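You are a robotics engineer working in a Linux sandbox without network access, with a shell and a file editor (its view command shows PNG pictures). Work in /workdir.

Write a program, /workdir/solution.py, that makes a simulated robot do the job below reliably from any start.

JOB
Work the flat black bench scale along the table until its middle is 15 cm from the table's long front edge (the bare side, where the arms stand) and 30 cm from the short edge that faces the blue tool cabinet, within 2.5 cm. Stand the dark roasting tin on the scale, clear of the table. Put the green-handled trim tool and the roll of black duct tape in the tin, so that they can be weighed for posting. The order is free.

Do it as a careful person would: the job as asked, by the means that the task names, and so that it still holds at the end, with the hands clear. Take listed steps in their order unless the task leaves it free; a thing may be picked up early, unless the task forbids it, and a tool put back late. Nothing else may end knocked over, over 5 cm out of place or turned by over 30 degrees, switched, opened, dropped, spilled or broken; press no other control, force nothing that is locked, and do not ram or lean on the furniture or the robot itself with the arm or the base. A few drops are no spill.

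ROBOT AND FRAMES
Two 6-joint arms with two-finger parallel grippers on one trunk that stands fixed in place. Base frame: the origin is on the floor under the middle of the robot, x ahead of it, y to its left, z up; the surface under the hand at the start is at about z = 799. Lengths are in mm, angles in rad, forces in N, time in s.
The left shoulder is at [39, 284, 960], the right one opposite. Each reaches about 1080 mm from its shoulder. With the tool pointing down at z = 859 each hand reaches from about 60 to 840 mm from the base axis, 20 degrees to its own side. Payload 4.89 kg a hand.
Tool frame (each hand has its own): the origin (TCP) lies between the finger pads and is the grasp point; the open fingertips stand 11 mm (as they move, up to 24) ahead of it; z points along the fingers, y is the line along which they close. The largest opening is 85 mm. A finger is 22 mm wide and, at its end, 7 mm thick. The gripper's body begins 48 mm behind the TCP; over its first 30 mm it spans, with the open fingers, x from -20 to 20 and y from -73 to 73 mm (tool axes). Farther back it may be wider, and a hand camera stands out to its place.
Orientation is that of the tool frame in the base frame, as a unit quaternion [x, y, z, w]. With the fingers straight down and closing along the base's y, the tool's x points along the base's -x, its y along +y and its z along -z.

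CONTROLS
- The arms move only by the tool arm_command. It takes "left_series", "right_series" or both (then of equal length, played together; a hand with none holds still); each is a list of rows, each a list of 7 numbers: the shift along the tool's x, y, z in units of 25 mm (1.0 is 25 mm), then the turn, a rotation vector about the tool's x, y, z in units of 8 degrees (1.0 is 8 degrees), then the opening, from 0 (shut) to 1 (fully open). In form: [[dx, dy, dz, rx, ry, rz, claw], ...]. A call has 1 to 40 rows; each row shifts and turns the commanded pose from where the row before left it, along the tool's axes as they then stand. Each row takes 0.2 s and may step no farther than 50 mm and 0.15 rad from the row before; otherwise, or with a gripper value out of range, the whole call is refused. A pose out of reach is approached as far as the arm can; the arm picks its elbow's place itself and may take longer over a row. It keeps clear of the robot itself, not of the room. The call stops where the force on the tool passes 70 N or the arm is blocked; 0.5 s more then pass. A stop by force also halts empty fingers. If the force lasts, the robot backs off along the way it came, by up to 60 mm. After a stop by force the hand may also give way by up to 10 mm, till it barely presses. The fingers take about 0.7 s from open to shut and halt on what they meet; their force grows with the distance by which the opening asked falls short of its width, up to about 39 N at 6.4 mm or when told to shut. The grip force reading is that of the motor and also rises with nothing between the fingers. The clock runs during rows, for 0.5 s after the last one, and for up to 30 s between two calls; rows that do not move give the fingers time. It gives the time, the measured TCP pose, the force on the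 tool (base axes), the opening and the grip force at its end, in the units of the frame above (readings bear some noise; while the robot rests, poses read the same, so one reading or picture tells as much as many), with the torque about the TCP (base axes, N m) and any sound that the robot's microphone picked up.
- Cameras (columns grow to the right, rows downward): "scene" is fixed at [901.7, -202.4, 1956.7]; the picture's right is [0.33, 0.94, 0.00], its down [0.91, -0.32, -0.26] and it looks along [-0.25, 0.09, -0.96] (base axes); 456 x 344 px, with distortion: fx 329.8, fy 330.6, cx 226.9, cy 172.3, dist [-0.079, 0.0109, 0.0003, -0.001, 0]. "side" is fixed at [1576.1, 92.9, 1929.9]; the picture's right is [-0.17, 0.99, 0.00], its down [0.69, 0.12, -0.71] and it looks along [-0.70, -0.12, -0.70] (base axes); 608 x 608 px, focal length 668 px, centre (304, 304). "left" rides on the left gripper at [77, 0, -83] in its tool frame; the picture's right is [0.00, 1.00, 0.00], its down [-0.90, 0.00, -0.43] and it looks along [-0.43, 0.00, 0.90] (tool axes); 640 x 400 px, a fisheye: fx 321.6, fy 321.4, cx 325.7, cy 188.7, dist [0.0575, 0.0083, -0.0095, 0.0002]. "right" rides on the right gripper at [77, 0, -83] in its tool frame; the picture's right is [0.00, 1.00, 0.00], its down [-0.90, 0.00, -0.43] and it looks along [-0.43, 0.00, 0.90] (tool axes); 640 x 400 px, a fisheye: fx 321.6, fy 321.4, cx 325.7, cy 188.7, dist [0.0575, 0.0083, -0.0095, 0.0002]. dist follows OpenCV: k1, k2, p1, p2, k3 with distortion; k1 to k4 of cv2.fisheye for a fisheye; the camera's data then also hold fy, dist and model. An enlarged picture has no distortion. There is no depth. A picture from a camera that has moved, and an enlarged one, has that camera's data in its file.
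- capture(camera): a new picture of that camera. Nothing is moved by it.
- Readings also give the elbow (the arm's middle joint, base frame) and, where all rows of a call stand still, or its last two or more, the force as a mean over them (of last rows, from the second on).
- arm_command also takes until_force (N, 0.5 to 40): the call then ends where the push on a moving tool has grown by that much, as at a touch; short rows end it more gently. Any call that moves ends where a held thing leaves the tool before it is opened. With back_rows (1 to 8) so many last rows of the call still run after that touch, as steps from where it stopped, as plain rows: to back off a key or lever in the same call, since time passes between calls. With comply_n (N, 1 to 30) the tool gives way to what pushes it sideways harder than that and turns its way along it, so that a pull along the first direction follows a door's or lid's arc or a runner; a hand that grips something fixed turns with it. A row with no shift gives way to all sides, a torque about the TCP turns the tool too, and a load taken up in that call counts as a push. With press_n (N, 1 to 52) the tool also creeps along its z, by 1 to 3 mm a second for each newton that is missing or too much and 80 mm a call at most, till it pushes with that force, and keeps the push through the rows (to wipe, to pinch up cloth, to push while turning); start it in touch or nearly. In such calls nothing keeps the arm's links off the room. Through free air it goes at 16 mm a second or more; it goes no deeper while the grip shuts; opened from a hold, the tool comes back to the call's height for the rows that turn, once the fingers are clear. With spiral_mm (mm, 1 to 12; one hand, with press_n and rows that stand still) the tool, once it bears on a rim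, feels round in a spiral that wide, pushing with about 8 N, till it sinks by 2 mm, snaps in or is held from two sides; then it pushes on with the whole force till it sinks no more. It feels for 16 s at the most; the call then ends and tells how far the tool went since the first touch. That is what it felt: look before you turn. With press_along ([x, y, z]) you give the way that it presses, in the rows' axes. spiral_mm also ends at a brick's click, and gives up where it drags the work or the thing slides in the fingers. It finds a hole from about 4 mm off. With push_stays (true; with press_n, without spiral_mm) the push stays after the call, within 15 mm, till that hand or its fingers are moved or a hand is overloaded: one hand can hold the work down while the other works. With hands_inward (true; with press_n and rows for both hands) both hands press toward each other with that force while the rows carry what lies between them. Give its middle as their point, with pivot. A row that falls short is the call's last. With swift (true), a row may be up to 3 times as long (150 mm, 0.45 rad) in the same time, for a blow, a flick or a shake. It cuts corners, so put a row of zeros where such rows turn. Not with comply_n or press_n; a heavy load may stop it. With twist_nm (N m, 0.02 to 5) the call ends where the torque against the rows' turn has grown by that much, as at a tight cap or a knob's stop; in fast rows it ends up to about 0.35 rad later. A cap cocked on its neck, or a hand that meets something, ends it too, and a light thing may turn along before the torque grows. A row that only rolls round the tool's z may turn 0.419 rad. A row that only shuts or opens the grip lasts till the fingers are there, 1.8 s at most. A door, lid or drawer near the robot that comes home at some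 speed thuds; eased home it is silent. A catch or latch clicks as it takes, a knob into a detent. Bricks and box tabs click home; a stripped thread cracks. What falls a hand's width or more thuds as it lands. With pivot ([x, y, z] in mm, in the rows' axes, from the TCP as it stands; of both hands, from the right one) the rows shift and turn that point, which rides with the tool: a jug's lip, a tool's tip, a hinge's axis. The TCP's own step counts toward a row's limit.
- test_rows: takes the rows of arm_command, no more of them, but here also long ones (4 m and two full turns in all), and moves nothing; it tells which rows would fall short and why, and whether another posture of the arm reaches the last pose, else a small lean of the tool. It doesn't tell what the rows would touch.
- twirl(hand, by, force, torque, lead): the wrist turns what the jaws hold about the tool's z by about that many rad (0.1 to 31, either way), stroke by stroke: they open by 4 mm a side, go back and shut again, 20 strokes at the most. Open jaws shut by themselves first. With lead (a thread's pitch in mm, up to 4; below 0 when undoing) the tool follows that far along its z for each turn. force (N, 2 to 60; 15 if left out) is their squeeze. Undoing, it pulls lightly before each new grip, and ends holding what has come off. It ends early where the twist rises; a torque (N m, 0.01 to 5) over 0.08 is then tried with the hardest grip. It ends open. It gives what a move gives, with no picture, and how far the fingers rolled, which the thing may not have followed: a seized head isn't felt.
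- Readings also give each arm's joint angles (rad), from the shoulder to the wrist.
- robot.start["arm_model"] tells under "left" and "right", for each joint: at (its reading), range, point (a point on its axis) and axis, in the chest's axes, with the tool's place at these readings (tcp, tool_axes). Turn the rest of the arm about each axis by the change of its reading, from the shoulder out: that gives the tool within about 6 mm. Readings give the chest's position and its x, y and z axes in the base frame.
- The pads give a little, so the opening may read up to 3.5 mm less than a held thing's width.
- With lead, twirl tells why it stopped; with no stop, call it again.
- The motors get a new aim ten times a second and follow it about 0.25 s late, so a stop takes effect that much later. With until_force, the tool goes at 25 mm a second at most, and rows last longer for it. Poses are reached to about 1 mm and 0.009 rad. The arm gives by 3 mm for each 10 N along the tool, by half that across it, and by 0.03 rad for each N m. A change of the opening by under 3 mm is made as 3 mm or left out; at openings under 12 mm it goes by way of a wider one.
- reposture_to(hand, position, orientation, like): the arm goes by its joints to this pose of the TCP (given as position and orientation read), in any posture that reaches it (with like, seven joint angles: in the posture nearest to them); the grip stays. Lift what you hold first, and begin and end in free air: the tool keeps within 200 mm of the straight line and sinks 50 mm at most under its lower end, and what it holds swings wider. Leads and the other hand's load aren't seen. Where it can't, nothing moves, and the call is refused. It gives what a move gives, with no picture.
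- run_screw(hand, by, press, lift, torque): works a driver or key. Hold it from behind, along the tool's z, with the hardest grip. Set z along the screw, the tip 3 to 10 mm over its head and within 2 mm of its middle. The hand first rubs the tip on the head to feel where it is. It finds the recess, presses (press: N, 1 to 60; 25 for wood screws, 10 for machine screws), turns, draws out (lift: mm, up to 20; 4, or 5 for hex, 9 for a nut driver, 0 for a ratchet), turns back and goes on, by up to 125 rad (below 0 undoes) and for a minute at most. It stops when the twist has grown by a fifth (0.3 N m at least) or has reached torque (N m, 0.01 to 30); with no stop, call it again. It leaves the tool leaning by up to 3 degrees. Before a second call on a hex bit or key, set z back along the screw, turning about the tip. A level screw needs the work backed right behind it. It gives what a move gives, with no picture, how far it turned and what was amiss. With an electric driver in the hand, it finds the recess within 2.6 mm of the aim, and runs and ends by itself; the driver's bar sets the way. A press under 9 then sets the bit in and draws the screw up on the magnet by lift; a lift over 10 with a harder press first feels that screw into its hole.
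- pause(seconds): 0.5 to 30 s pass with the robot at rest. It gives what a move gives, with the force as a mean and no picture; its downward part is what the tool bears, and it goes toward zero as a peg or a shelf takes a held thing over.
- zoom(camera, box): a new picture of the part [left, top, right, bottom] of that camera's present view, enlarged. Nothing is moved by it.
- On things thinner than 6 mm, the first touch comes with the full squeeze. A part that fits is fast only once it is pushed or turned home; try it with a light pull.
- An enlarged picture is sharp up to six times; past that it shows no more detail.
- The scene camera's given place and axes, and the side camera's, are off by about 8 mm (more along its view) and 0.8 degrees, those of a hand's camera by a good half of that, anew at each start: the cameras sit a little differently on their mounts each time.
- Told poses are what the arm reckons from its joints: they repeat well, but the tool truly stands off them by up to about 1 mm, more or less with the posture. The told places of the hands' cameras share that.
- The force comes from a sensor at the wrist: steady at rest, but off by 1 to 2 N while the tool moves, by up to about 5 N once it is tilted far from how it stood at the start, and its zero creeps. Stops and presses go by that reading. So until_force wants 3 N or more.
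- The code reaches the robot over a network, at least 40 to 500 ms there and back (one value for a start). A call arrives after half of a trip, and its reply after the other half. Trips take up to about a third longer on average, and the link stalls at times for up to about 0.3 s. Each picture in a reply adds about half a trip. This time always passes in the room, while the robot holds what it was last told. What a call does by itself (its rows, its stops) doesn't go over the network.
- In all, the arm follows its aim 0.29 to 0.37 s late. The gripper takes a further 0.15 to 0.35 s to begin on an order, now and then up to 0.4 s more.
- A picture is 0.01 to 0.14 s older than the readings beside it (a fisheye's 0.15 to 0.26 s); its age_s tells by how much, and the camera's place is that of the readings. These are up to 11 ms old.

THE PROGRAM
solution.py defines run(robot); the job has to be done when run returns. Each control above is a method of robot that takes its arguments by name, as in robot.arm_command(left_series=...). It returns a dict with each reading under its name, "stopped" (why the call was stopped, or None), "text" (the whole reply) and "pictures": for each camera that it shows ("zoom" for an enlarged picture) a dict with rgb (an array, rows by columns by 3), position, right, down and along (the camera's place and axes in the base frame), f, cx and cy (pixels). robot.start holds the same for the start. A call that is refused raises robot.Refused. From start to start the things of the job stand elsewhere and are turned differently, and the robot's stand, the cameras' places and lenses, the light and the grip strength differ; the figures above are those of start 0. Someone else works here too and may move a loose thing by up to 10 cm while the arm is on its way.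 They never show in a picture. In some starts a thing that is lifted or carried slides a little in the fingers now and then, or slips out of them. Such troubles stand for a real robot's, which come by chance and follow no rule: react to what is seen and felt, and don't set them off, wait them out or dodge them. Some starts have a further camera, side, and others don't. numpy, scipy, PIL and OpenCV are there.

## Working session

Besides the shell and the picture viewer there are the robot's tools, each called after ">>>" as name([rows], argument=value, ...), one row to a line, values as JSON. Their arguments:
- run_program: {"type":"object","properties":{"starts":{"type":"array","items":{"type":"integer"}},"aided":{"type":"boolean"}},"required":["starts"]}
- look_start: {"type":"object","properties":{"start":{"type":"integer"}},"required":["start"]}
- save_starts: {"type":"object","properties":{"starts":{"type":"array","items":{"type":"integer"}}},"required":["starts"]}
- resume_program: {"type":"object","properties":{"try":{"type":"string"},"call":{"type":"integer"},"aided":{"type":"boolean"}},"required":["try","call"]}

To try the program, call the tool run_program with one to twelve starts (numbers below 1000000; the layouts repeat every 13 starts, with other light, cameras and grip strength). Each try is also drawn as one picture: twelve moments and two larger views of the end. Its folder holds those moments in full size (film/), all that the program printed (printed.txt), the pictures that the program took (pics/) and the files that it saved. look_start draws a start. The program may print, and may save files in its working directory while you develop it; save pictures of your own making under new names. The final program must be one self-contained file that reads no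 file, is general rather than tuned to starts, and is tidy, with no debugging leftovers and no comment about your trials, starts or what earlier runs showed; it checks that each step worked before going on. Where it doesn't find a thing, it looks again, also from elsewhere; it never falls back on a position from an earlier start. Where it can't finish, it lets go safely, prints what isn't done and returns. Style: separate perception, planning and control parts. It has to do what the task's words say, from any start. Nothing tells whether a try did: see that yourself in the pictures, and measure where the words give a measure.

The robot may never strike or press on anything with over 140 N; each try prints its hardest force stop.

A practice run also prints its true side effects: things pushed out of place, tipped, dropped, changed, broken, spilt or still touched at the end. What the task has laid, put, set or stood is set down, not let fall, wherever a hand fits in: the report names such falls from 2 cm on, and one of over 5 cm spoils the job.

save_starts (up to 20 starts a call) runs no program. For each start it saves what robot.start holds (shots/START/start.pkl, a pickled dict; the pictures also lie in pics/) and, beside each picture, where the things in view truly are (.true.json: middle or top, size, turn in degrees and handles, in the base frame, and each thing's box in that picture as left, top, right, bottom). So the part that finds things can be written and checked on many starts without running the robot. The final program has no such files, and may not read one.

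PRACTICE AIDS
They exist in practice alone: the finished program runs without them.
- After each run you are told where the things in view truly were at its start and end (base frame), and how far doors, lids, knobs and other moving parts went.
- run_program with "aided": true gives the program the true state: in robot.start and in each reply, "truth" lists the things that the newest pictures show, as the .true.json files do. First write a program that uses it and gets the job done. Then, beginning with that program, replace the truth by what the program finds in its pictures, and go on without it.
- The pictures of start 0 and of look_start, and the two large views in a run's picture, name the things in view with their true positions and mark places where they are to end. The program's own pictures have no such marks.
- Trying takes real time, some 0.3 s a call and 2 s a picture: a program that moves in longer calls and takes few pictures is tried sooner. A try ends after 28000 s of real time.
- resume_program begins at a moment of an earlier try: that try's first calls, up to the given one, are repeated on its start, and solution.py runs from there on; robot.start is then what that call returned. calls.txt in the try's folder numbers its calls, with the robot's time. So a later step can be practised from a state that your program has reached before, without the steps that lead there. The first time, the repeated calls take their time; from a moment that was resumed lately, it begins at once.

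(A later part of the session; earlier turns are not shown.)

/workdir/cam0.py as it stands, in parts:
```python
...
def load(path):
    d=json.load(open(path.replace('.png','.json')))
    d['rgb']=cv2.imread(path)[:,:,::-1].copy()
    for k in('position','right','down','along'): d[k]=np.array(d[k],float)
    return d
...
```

View /workdir/v/a.png

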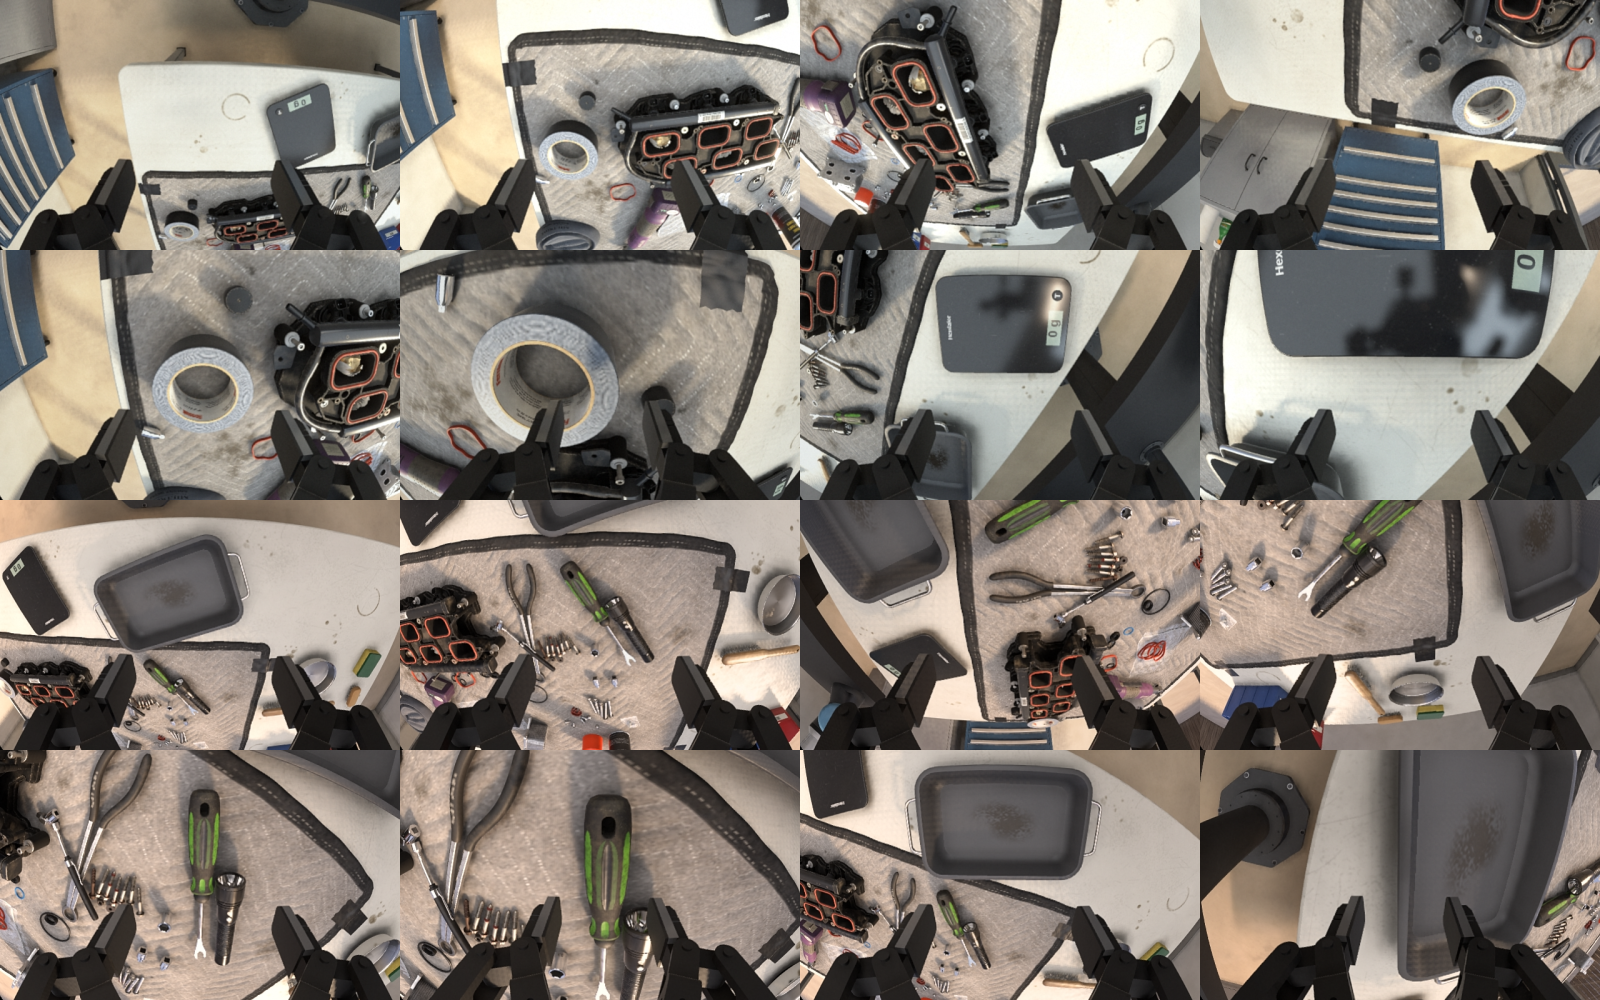

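```bash
cd /workdir; mkdir -p src; cat > src/p1_base.py <<'E'
"""Slide the bench scale to its place, stand the roasting tin on it, and lay the trim tool and the tape in the tin.

Parts: shapes and geometry, perception, planning, control, and the job that ties them together.
Lengths are in mm, angles in rad, forces in N, all in the robot's base frame unless said otherwise.
"""
import itertools
import math
from dataclasses import dataclass

import cv2
import numpy as np
from scipy.optimize import least_squares
from scipy.spatial.transform import Rotation

# ======================================================================================================
# Shapes and geometry
# ======================================================================================================

DEG = math.pi / 180
UP = np.array([0.0, 0.0, 1.0])
HANDS = ("left", "right")

NOMINAL_SURFACE = 799.0
MAT_THICKNESS = 3.0
GOAL_FROM_CORNER = (150.0, 300.0)
GOAL_TOLERANCE = 25.0

# Scale frame: the middle of its top; x runs from the display to the far end.
SCALE_HALF, SCALE_CORNER, SCALE_HEIGHT = (110.0, 85.0), 22.0, 18.0
DISPLAY_X, DISPLAY_HALF = -85.5, (12.0, 31.0)
# Tin frame: the middle of its rim; x runs across it, y along it.
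TIN_HALF, TIN_CORNER, TIN_HEIGHT, TIN_FLANGE, TIN_FLOOR = (100.0, 147.0), 36.0, 50.0, 8.0, 2.0
TIN_HANDLE_HALF = (50.0, 170.0)
TIN_INSIDE_HALF, TIN_INSIDE_CORNER = (83.0, 130.0), 22.0
# Tape frame: the middle of its upper face.
TAPE_RADIUS, CORE_OUTER, CORE_INNER, TAPE_HEIGHT = 58.0, 41.0, 38.0, 49.0
# Trim tool frame: on its axis, where the handle is gripped; x runs toward the fork.
TOOL_PROFILE = np.array([(-64, 7.0), (-61, 12.5), (-53, 15.3), (-38, 16.5), (-2, 16.5), (13, 15.5), (28, 13.0),
                         (38, 12.8), (55, 14.3), (61, 13.5), (62, 9.0), (69, 10.5), (77, 5.0), (79, 3.0),
                         (144, 3.0), (180, 9.5), (186, 9.0)])
TOOL_AXIS_HEIGHT, TOOL_RING_X = 15.5, 61.0
TOOL_GREEN = ((-41.0, 20.0), (38.0, 61.0))

FULL_OPENING = 85.0


def heading(angle):
    return np.array([math.cos(angle), math.sin(angle), 0.0])


def wrap(angle, period=2 * math.pi):
    return (angle + period / 2) % period - period / 2


def unit(v):
    return v / (np.linalg.norm(v, axis=-1, keepdims=True) + 1e-12)


def turn(vector):
    return Rotation.from_rotvec(vector).as_matrix()


def swing(a, b):
    """Rotation vector of the shortest turn from direction a to direction b."""
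    axis = np.cross(a, b)
    return unit(axis) * math.atan2(np.linalg.norm(axis), a @ b)


def flat_distance(a, b):
    return math.hypot(a[0] - b[0], a[1] - b[1])


def at_height(point, z):
    return np.array([point[0], point[1], z], float)


@dataclass
class Pose:
    p: np.ndarray
    R: np.ndarray

    @staticmethod
    def level(point, yaw=0.0):
        return Pose(np.array(point, float), turn(UP * yaw))

    def __matmul__(self, other):
        return Pose(self.to_world(other.p), self.R @ other.R)

    def inverse(self):
        return Pose(-self.R.T @ self.p, self.R.T)

    def to_world(self, points):
        return np.asarray(points, float) @ self.R.T + self.p

    def to_local(self, points):
        return (np.asarray(points, float) - self.p) @ self.R

    def moved(self, shift):
        return Pose(self.p + shift, self.R)

    def at_height(self, z):
        return Pose(at_height(self.p, z), self.R)

    @property
    def yaw(self):
        return math.atan2(self.R[1, 0], self.R[0, 0])

    @property
    def tilt(self):
        return math.acos(min(1.0, abs(self.R[2, 2])))


HAND_DOWN = np.diag([-1.0, 1.0, -1.0])


def hand_pose(point, yaw, lean=(0.0, 0.0, 0.0)):
    """Fingers down, the camera looking toward `yaw`, the wrist leant along the level vector `lean` by its length."""
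    return Pose(np.array(point, float), turn(np.cross(UP, lean)) @ turn(UP * yaw) @ HAND_DOWN)


def yaw_and_lean(pose):
    """The inverse of hand_pose."""
    tip = swing(UP, -pose.R[:, 2])
    return Pose(pose.p, turn(-tip) @ pose.R @ HAND_DOWN).yaw, np.cross(tip, UP)


def fingertip_reach(opening):
    """How far the fingertips stand ahead of the TCP; they swing on a parallel linkage."""
    return math.sqrt(57.0 ** 2 - (opening / 2 - 5.5) ** 2) - 32.5


def gripper_boxes(opening):
    """Rough boxes (low corner, high corner) round the fingers and their links, in the tool frame."""
    tip, gap = fingertip_reach(opening), opening / 2
    one_side = [((-12, gap - 1, tip - 40), (12, gap + 9, tip + 1)),
                ((-12, gap + 3, tip - 55), (12, gap + 17, tip - 12)),
                ((-20, gap - 4, tip - 58), (20, gap + 26, tip - 36)),
                ((-20, gap * 0.55 + 2, -62), (20, gap * 0.6 + 46, tip - 50)),
                ((-20, 6, -90), (20, 74, -52))]
    return one_side + [((a[0], -b[1], a[2]), (b[0], -a[1], b[2])) for a, b in one_side]


WRIST_BOXES = [((-42, -42, -140), (42, 42, -48)), ((-60, -60, -320), (60, 60, -140)), ((35, -25, -130), (105, 25, -60))]


def rounded_rectangle(half, radius, spacing):
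    """Points on the outline at z = 0, and their outward normals."""
    points, normals = [], []
    for quarter in range(4):
        out, along = heading(quarter * math.pi / 2), heading((quarter + 1) * math.pi / 2)
        depth, span = half[quarter % 2], half[1 - quarter % 2] - radius
        count = int(2 * span / spacing)
        for k in range(count):
            points.append(out * depth + along * span * ((2 * k + 1) / count - 1))
            normals.append(out)
        count = round(radius * math.pi / 2 / spacing)
        for k in range(count):
            normals.append(heading((quarter + (k + 0.5) / count) * math.pi / 2))
            points.append(out * (depth - radius) + along * span + normals[-1] * radius)
    return np.array(points), np.array(normals)


def circle(radius, spacing):
    return rounded_rectangle((radius, radius), radius, spacing)


def distance_outside(points, half, radius):
    """Signed distance of local points from a rounded rectangle; negative inside it."""
    q = np.abs(np.asarray(points)[..., :2]) - (np.array(half) - radius)
    return np.linalg.norm(np.maximum(q, 0), axis=-1) + np.minimum(q.max(axis=-1), 0) - radius


def tool_radius(x):
    return np.interp(x, TOOL_PROFILE[:, 0], TOOL_PROFILE[:, 1])


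E
cat > src/p2_view.py <<'E'
# ======================================================================================================
# Perception: pictures and the calibration of the hands' cameras
# ======================================================================================================

class Grid:
    """A level raster: rows run along the base's x, columns along its y."""

    def __init__(self, low, high, cell):
        self.low, self.cell = np.array(low[:2], float), cell
        self.shape = tuple(int((high[k] - low[k]) / cell) + 1 for k in range(2))

    @staticmethod
    def around(point, reach, cell):
        return Grid(np.array(point[:2]) - reach, np.array(point[:2]) + reach, cell)

    def point(self, row, column, z):
        row, column = np.broadcast_arrays(row, column)
        return np.stack([self.low[0] + row * self.cell, self.low[1] + column * self.cell, np.full(row.shape, z)], -1)

    def points(self, z):
        return self.point(*np.indices(self.shape), z)


class View:
    """One picture with its camera; `hidden` marks the pixels that the robot's hands cover."""

    def __init__(self, picture, hands=(), own=None, mount=None):
        self.lens, self.hands, self.own = picture, hands, own
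        self.rgb = np.asarray(picture["rgb"], np.float32)
        axes = np.stack([picture[key] for key in ("right", "down", "along")], axis=1)
        self.told = Pose(np.array(picture["position"], float), axes)
        self.remount(np.zeros(6) if mount is None else mount)

    def remount(self, mount):
        self.camera = self.told @ Pose(mount[:3], turn(mount[3:]))
        self.hidden = np.zeros(self.rgb.shape[:2], np.uint8)
        lattice = np.array(list(itertools.product(np.linspace(0, 1, 5), repeat=3)))
        for name, pose, opening in self.hands:
            for low, high in gripper_boxes(opening) + ([] if name == self.own else WRIST_BOXES):
                pixels, ahead = self.project(pose.to_world(np.array(low) + lattice * np.subtract(high, low)))
                if ahead.sum() > 2:
                    cv2.fillConvexPoly(self.hidden, cv2.convexHull(pixels[ahead].round().astype(np.int32)), 1)
        self.hidden = cv2.dilate(self.hidden, np.ones((7, 7), np.uint8))

    def project(self, points):
        """Pixels of the points, and which of them lie in the lens's field."""
        x, y, z = np.moveaxis(self.camera.to_local(points), -1, 0)
        r = np.hypot(x, y) + 1e-9
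        angle = np.arctan2(r, z)
        model, k = self.lens.get("model"), self.lens.get("dist")
        if model == "fisheye":
            a2 = angle * angle
            gain = angle * (1 + a2 * (k[0] + a2 * (k[1] + a2 * (k[2] + a2 * k[3])))) / r
            u, v, ahead = x * gain, y * gain, angle < 78 * DEG
        else:
            ahead = angle < 55 * DEG
            u, v = np.where(ahead, x / np.maximum(z, 1), 0), np.where(ahead, y / np.maximum(z, 1), 0)
            if model:
                r2 = u * u + v * v
                gain = 1 + r2 * (k[0] + r2 * (k[1] + r2 * k[4]))
                u, v = (u * gain + 2 * k[2] * u * v + k[3] * (r2 + 2 * u * u),
                        v * gain + k[2] * (r2 + 2 * v * v) + 2 * k[3] * u * v)
        lens = self.lens
        pixels = np.stack([lens["cx"] + lens["f"] * u, lens["cy"] + lens.get("fy", lens["f"]) * v], -1)
        return pixels - 0.5, ahead

    def sample(self, points):
        """Colours at a two-dimensional array of points, and which of them are seen."""
        pixels, ahead = self.project(points)
        pixels = pixels.astype(np.float32)
        colours = cv2.remap(self.rgb, pixels, None, cv2.INTER_LINEAR, borderMode=cv2.BORDER_REPLICATE)
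        hidden = cv2.remap(self.hidden, pixels, None, cv2.INTER_NEAREST, borderValue=1)
        return colours, ahead & (hidden == 0)

    def overhead(self, grid, z):
        """The picture as seen from straight above, true for whatever lies at height z."""
        fine = Grid(grid.low - grid.cell / 4, grid.low + (np.array(grid.shape) - 0.6) * grid.cell, grid.cell / 2)
        colours, seen = self.sample(fine.points(z))
        size = grid.shape[::-1]
        return (cv2.resize(colours, size, interpolation=cv2.INTER_AREA),
                cv2.resize(seen.astype(np.float32), size, interpolation=cv2.INTER_AREA) > 0.99)


def match_patches(first, second, z):
    """Pairs of points at height z under which the two views show the same patch of texture."""
    patch, search = 9, 20
    grid = Grid.around((first.camera.p + second.camera.p) / 2, 330, 1.5)
    greys, usable = [], []
    for view in (first, second):
        colours, seen = view.overhead(grid, z)
        grey = cv2.GaussianBlur(colours.mean(axis=2), (0, 0), 0.8)
        greys.append(grey - cv2.GaussianBlur(grey, (0, 0), 5))
        seen &= np.linalg.norm(grid.points(z) - view.camera.p, axis=-1) < 1.7 * (view.camera.p[2] - z)
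        usable.append(cv2.erode(seen.astype(np.uint8), np.ones((2 * patch + 7,) * 2, np.uint8)))
    both, rim = usable[0] & usable[1], patch + search
    both[:rim], both[-rim:], both[:, :rim], both[:, -rim:] = 0, 0, 0, 0
    corners = cv2.goodFeaturesToTrack(np.arcsinh(greys[0] / 6), 400, 0.01, 7, mask=both, blockSize=7)
    pairs = []
    for column, row in [] if corners is None else corners[:, 0].astype(int):
        score = cv2.matchTemplate(greys[1][row - rim:row + rim + 1, column - rim:column + rim + 1],
                                  greys[0][row - patch:row + patch + 1, column - patch:column + patch + 1],
                                  cv2.TM_CCOEFF_NORMED)
        i, j = np.unravel_index(score.argmax(), score.shape)
        if score[i, j] > 0.7 and 0 < i < 2 * search and 0 < j < 2 * search:
            di, dj = peak_offset(*score[i - 1:i + 2, j]), peak_offset(*score[i, j - 1:j + 2])
            pairs.append((grid.point(row, column, z), grid.point(row + i + di - search, column + j + dj - search, z)))
    return np.array(pairs).reshape(-1, 2, 3)


def peak_offset(before, at, after):
    return np.clip(0.5 * (before - after) / np.minimum(before - 2 * at + after, -1e-9), -0.5, 0.5)


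def calibrate_mount(views, surface, surface_error):
    """How a hand's camera truly sits on its mount (shift, turn), and the height of the mat that its views show."""
    rays = []
    for first, second in itertools.combinations(views, 2):
        pairs = match_patches(first, second, surface)
        if len(pairs):
            rays.append([(v.told, unit(v.camera.to_local(pairs[:, k]))) for k, v in enumerate((first, second))])
    if sum(len(pair[0][1]) for pair in rays) < 40:
        return np.zeros(6), surface

    def misfit(x, softness):
        mount, gaps = Pose(x[:3], turn(x[3:6])), []
        for pair in rays:
            hits = []
            for told, directions in pair:
                camera = told @ mount
                along = directions @ camera.R.T
                hits.append(camera.p + along * ((surface + x[6] - camera.p[2]) / along[:, 2:]))
            gaps.append((hits[0] - hits[1])[:, :2])
        gaps = np.concatenate(gaps)
        size = (gaps ** 2).sum(axis=1, keepdims=True) / softness ** 2 + 1e-12
        soft = gaps / softness * np.sqrt(np.log1p(size) / size)
        return np.concatenate([0.4 * soft.ravel(), x[:3] / 4, x[3:6] / (0.45 * DEG), [x[6] / surface_error]])

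    x = np.zeros(7)
    for softness in (8.0, 3.0, 1.2):
        x = least_squares(misfit, x, args=(softness,), x_scale=[1, 1, 1, 0.003, 0.003, 0.003, 1]).x
    return x[:6], surface + x[6]


E
cat > dev.py <<'E'
import glob,pickle,types,sys,numpy as np,cv2,math
def build():
    return ''.join(open(f).read() for f in sorted(glob.glob('/workdir/src/p*.py')))
S=types.ModuleType('S'); sys.modules['S']=S; exec(compile(build(),'built','exec'),S.__dict__)
def view(l,mount=None):
    st=l['state']
    hands=[(h,S.Pose(np.array(st[h+'_position']),S.Rotation.from_quat(st[h+'_orientation']).as_matrix()),st[h+'_width']) for h in S.HANDS]
    return S.View(l['pic'],hands,l['hand'],mount)
def logs():
    for d in sorted(glob.glob('/workdir/runs/007_start*'),key=lambda s:int(s.split('start')[1])):
        yield int(d.split('start')[1]),pickle.load(open(d+'/log.pkl','rb'))
def bgr(v): return v.rgb[:,:,::-1].clip(0,255).astype(np.uint8).copy()
E
cat > t1.py <<'E'
from dev import *
import time
M={}
for s,log in logs():
    for h in S.HANDS:
        t=time.time()
        vs=[view(l) for l in log if l['hand']==h and l['tag']=='survey']
        n=[len(S.match_patches(a,b,799)) for a,b in S.itertools.combinations(vs,2)]
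        t=time.time()
        m,z=S.calibrate_mount(vs,799,10)
        t=time.time()-t
        m2,z2=S.calibrate_mount(vs,800,0.3); M[s,h]=m2
        print(s,h,n,np.round(m[:3],1),np.round(np.degrees(m[3:]),2),round(z,1),'|',np.round(m2[:3],1),np.round(np.degrees(m2[3:]),2),round(t,1))
pickle.dump(M,open('mounts.pkl','wb'))
ims=[]
for k in (0,5,13):
    v=view(log[k],M[s,log[k]['hand']]); im=bgr(v); c,_=cv2.findContours(v.hidden,cv2.RETR_LIST,1); cv2.drawContours(im,c,-1,(0,0,255),1); ims.append(im[150:])
cv2.imwrite('v/a.png',np.hstack(ims))
E
python3 t1.py
```

```text
0 left [240, 90, 231, 264, 347, 46] [ 0.8 -0.9 -6. ] [ 0.36 -0.08  0.32] 799.9 | [ 0.8 -0.8 -6. ] [ 0.37 -0.08  0.31] 0.8
0 right [155, 99, 135, 182, 272, 39] [ 3.6  1.8 -1.6] [-0.1   0.5  -0.02] 799.1 | [ 3.8  2.2 -2.1] [-0.11  0.49 -0.03] 0.9
1 left [201, 64, 210, 261, 301, 50] [-1.6  0.7  0. ] [ 0.22  0.41 -0.73] 803.7 | [-1.6 -1.   2.1] [ 0.23  0.44 -0.78] 0.9
1 right [133, 102, 111, 195, 224, 16] [-1.3 -2.4  0.6] [ 0.09  0.52 -0.38] 797.2 | [-1.3 -1.3 -0.9] [ 0.04  0.54 -0.38] 0.9
3 left [166, 53, 203, 216, 283, 31] [-1.   0.8 -3.8] [ 0.4   0.04 -0.26] 801.6 | [-0.9 -0.1 -2.9] [ 0.4   0.04 -0.29] 0.8
3 right [144, 102, 129, 206, 263, 25] [-3.1  7.3  7.2] [ 0.52 -0.08 -0.07] 797.6 | [-3.1  8.1  6.1] [ 0.47 -0.07 -0.06] 0.9
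4 left [215, 82, 179, 230, 275, 40] [ 5.5 -3.3  0.8] [ 0.09 -0.32  0.33] 802.4 | [ 5.5 -4.2  1.9] [ 0.13 -0.3   0.29] 0.9
4 right [121, 134, 103, 231, 197, 16] [-1.5 -0.2 -0.9] [ 0.33 -0.4   0.02] 797.7 | [-1.7  1.  -2.2] [ 0.32 -0.37  0.03] 0.9
5 left [179, 71, 195, 247, 324, 41] [-0.6  2.2  4.4] [0.45 0.27 0.3 ] 800.3 | [-0.6  2.1  4.5] [0.46 0.28 0.28] 0.9
5 right [124, 116, 122, 191, 217, 8] [ 0.7 -1.6 -1.6] [0.7 0.1 0.3] 797.6 | [ 0.8 -0.7 -2.8] [0.66 0.09 0.27] 0.8
6 left [193, 78, 199, 223, 284, 42] [-0.2 -0.7 -2.1] [-0.1  -0.3   0.12] 801.5 | [-0.1 -1.2 -1.4] [-0.08 -0.3   0.08] 0.8
6 right [115, 85, 82, 201, 216, 43] [ 3.5  3.4 -4.9] [ 0.2  -0.22  0.14] 800.0 | [ 3.4  3.4 -4.9] [ 0.2  -0.21  0.15] 0.8
7 left [164, 73, 185, 247, 297, 46] [3.3 0.3 0. ] [ 0.14 -0.59  0.26] 800.2 | [3.3 0.1 0.2] [ 0.14 -0.59  0.27] 0.9
7 right [135, 137, 137, 228, 263, 16] [ 3.1  4.4 -6.1] [ 0.12  0.35 -0.16] 796.1 | [ 2.8  5.9 -8.1] [ 0.06  0.41 -0.15] 0.8
8 left [117, 54, 142, 228, 258, 36] [ 3.1 -0.6 -0.3] [ 0.37  0.1  -0.  ] 802.0 | [ 3.  -1.6  0.7] [ 0.37  0.12 -0.02] 0.9
8 right [80, 100, 109, 171, 224, 6] [ 3.4 -0.6 -3.8] [ 0.2   0.21 -0.11] 797.9 | [ 3.5  0.3 -4.9] [ 0.19  0.21 -0.14] 0.8
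10 left [138, 71, 161, 209, 266, 46] [-0.5 -0.6  5.6] [-0.08 -0.4   0.2 ] 800.5 | [-0.5 -0.9  6. ] [-0.09 -0.4   0.19] 0.8
10 right [52, 70, 58, 187, 211, 14] [3.6 1.3 3.2] [0.43 0.2  0.35] 799.5 | [3.8 1.7 2.9] [0.44 0.18 0.33] 0.8
11 left [215, 131, 178, 232, 304, 45] [-3.8 -4.1 -2.4] [ 0.02  0.05 -0.17] 800.3 | [-3.9 -4.3 -2.2] [ 0.01  0.06 -0.16] 0.9
11 right [143, 85, 102, 219, 207, 24] [-1.5  2.1 -4.5] [ 0.18 -0.1   0.35] 799.6 | [-1.4  2.3 -4.7] [ 0.17 -0.11  0.34] 0.9
12 left [164, 109, 189, 221, 267, 32] [-1.2  1.5  6.3] [ 0.4  -0.25 -0.18] 802.8 | [-0.9  0.1  7.9] [ 0.4  -0.26 -0.23] 0.9
12 right [75, 95, 92, 202, 226, 3] [ 5.6  5.8 -2.8] [ 0.3  -0.33  0.27] 797.5 | [ 5.3  6.8 -4.1] [ 0.27 -0.29  0.28] 0.8
15 left [141, 66, 175, 202, 259, 39] [-2.6 -0.9 -4.5] [-0.03 -0.07 -0.46] 799.1 | [-2.6 -0.4 -5. ] [-0.03 -0.08 -0.44] 0.9
15 right [89, 103, 92, 203, 216, 9] [ 2.4  4.5 -2.9] [ 0.66 -0.76  0.29] 798.6 | [ 2.4  5.2 -3.6] [ 0.67 -0.76  0.27] 0.9
```

View /workdir/v/a.png

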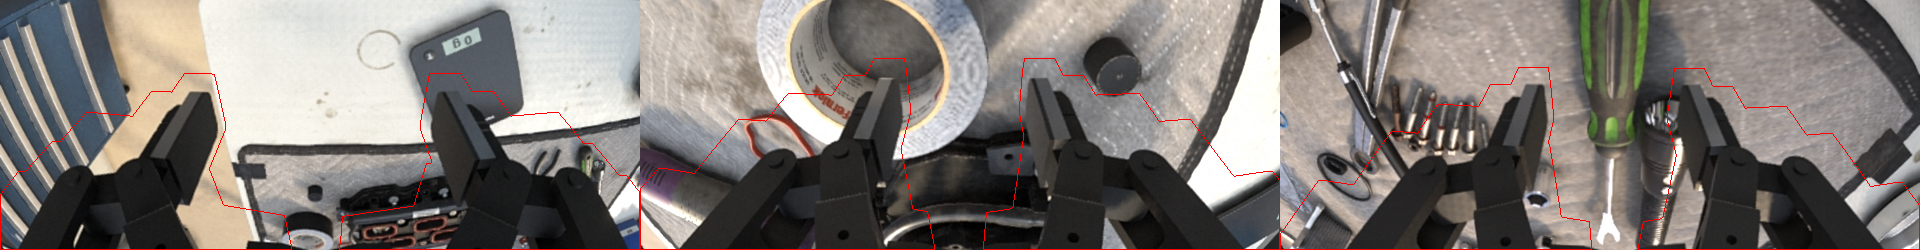

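```bash
cd /workdir && ls && cat src/p1_base.py
```

```text
cam0.py
dev.py
lib0.py
mont.py
mounts.pkl
ov.py
pics
runs
shots
solution.py
src
start0
t1.py
v
"""Slide the bench scale to its place, stand the roasting tin on it, and lay the trim tool and the tape in the tin.

Parts: shapes and geometry, perception, planning, control, and the job that ties them together.
Lengths are in mm, angles in rad, forces in N, all in the robot's base frame unless said otherwise.
"""
import itertools
import math
from dataclasses import dataclass

import cv2
import numpy as np
from scipy.optimize import least_squares
from scipy.spatial.transform import Rotation

# ======================================================================================================
# Shapes and geometry
# ======================================================================================================

DEG = math.pi / 180
UP = np.array([0.0, 0.0, 1.0])
HANDS = ("left", "right")

NOMINAL_SURFACE = 799.0
MAT_THICKNESS = 3.0
GOAL_FROM_CORNER = (150.0, 300.0)
GOAL_TOLERANCE = 25.0

# Scale frame: the middle of its top; x runs from the display to the far end.
SCALE_HALF, SCALE_CORNER, SCALE_HEIGHT = (110.0, 85.0), 22.0, 18.0
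DISPLAY_X, DISPLAY_HALF = -85.5, (12.0, 31.0)
# Tin frame: the middle of its rim; x runs across it, y along it.
TIN_HALF, TIN_CORNER, TIN_HEIGHT, TIN_FLANGE, TIN_FLOOR = (100.0, 147.0), 36.0, 50.0, 8.0, 2.0
TIN_HANDLE_HALF = (50.0, 170.0)
TIN_INSIDE_HALF, TIN_INSIDE_CORNER = (83.0, 130.0), 22.0
# Tape frame: the middle of its upper face.
TAPE_RADIUS, CORE_OUTER, CORE_INNER, TAPE_HEIGHT = 58.0, 41.0, 38.0, 49.0
# Trim tool frame: on its axis, where the handle is gripped; x runs toward the fork.
TOOL_PROFILE = np.array([(-64, 7.0), (-61, 12.5), (-53, 15.3), (-38, 16.5), (-2, 16.5), (13, 15.5), (28, 13.0),
                         (38, 12.8), (55, 14.3), (61, 13.5), (62, 9.0), (69, 10.5), (77, 5.0), (79, 3.0),
                         (144, 3.0), (180, 9.5), (186, 9.0)])
TOOL_AXIS_HEIGHT, TOOL_RING_X = 15.5, 61.0
TOOL_GREEN = ((-41.0, 20.0), (38.0, 61.0))

FULL_OPENING = 85.0


def heading(angle):
    return np.array([math.cos(angle), math.sin(angle), 0.0])


def wrap(angle, period=2 * math.pi):
    return (angle + period / 2) % period - period / 2


def unit(v):
    return v / (np.linalg.norm(v, axis=-1, keepdims=True) + 1e-12)


def turn(vector):
    return Rotation.from_rotvec(vector).as_matrix()


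def swing(a, b):
    """Rotation vector of the shortest turn from direction a to direction b."""
    axis = np.cross(a, b)
    return unit(axis) * math.atan2(np.linalg.norm(axis), a @ b)


def flat_distance(a, b):
    return math.hypot(a[0] - b[0], a[1] - b[1])


def at_height(point, z):
    return np.array([point[0], point[1], z], float)


@dataclass
class Pose:
    p: np.ndarray
    R: np.ndarray

    @staticmethod
    def level(point, yaw=0.0):
        return Pose(np.array(point, float), turn(UP * yaw))

    def __matmul__(self, other):
        return Pose(self.to_world(other.p), self.R @ other.R)

    def inverse(self):
        return Pose(-self.R.T @ self.p, self.R.T)

    def to_world(self, points):
        return np.asarray(points, float) @ self.R.T + self.p

    def to_local(self, points):
        return (np.asarray(points, float) - self.p) @ self.R

    def moved(self, shift):
        return Pose(self.p + shift, self.R)

    def at_height(self, z):
        return Pose(at_height(self.p, z), self.R)

    @property
    def yaw(self):
        return math.atan2(self.R[1, 0], self.R[0, 0])

    @property
    def tilt(self):
        return math.acos(min(1.0, abs(self.R[2, 2])))


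HAND_DOWN = np.diag([-1.0, 1.0, -1.0])


def hand_pose(point, yaw, lean=(0.0, 0.0, 0.0)):
    """Fingers down, the camera looking toward `yaw`, the wrist leant along the level vector `lean` by its length."""
    return Pose(np.array(point, float), turn(np.cross(UP, lean)) @ turn(UP * yaw) @ HAND_DOWN)


def yaw_and_lean(pose):
    """The inverse of hand_pose."""
    tip = swing(UP, -pose.R[:, 2])
    return Pose(pose.p, turn(-tip) @ pose.R @ HAND_DOWN).yaw, np.cross(tip, UP)


def fingertip_reach(opening):
    """How far the fingertips stand ahead of the TCP; they swing on a parallel linkage."""
    return math.sqrt(57.0 ** 2 - (opening / 2 - 5.5) ** 2) - 32.5


def gripper_boxes(opening):
    """Rough boxes (low corner, high corner) round the fingers and their links, in the tool frame."""
    tip, gap = fingertip_reach(opening), opening / 2
    one_side = [((-12, gap - 1, tip - 40), (12, gap + 9, tip + 1)),
                ((-12, gap + 3, tip - 55), (12, gap + 17, tip - 12)),
                ((-20, gap - 4, tip - 58), (20, gap + 26, tip - 36)),
                ((-20, gap * 0.55 + 2, -62), (20, gap * 0.6 + 46, tip - 50)),
                ((-20, 6, -90), (20, 74, -52))]
    return one_side + [((a[0], -b[1], a[2]), (b[0], -a[1], b[2])) for a, b in one_side]


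WRIST_BOXES = [((-42, -42, -140), (42, 42, -48)), ((-60, -60, -320), (60, 60, -140)), ((35, -25, -130), (105, 25, -60))]


def rounded_rectangle(half, radius, spacing):
    """Points on the outline at z = 0, and their outward normals."""
    points, normals = [], []
    for quarter in range(4):
        out, along = heading(quarter * math.pi / 2), heading((quarter + 1) * math.pi / 2)
        depth, span = half[quarter % 2], half[1 - quarter % 2] - radius
        count = int(2 * span / spacing)
        for k in range(count):
            points.append(out * depth + along * span * ((2 * k + 1) / count - 1))
            normals.append(out)
        count = round(radius * math.pi / 2 / spacing)
        for k in range(count):
            normals.append(heading((quarter + (k + 0.5) / count) * math.pi / 2))
            points.append(out * (depth - radius) + along * span + normals[-1] * radius)
    return np.array(points), np.array(normals)


def circle(radius, spacing):
    return rounded_rectangle((radius, radius), radius, spacing)


def distance_outside(points, half, radius):
    """Signed distance of local points from a rounded rectangle; negative inside it."""
    q = np.abs(np.asarray(points)[..., :2]) - (np.array(half) - radius)
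    return np.linalg.norm(np.maximum(q, 0), axis=-1) + np.minimum(q.max(axis=-1), 0) - radius


def tool_radius(x):
    return np.interp(x, TOOL_PROFILE[:, 0], TOOL_PROFILE[:, 1])
```

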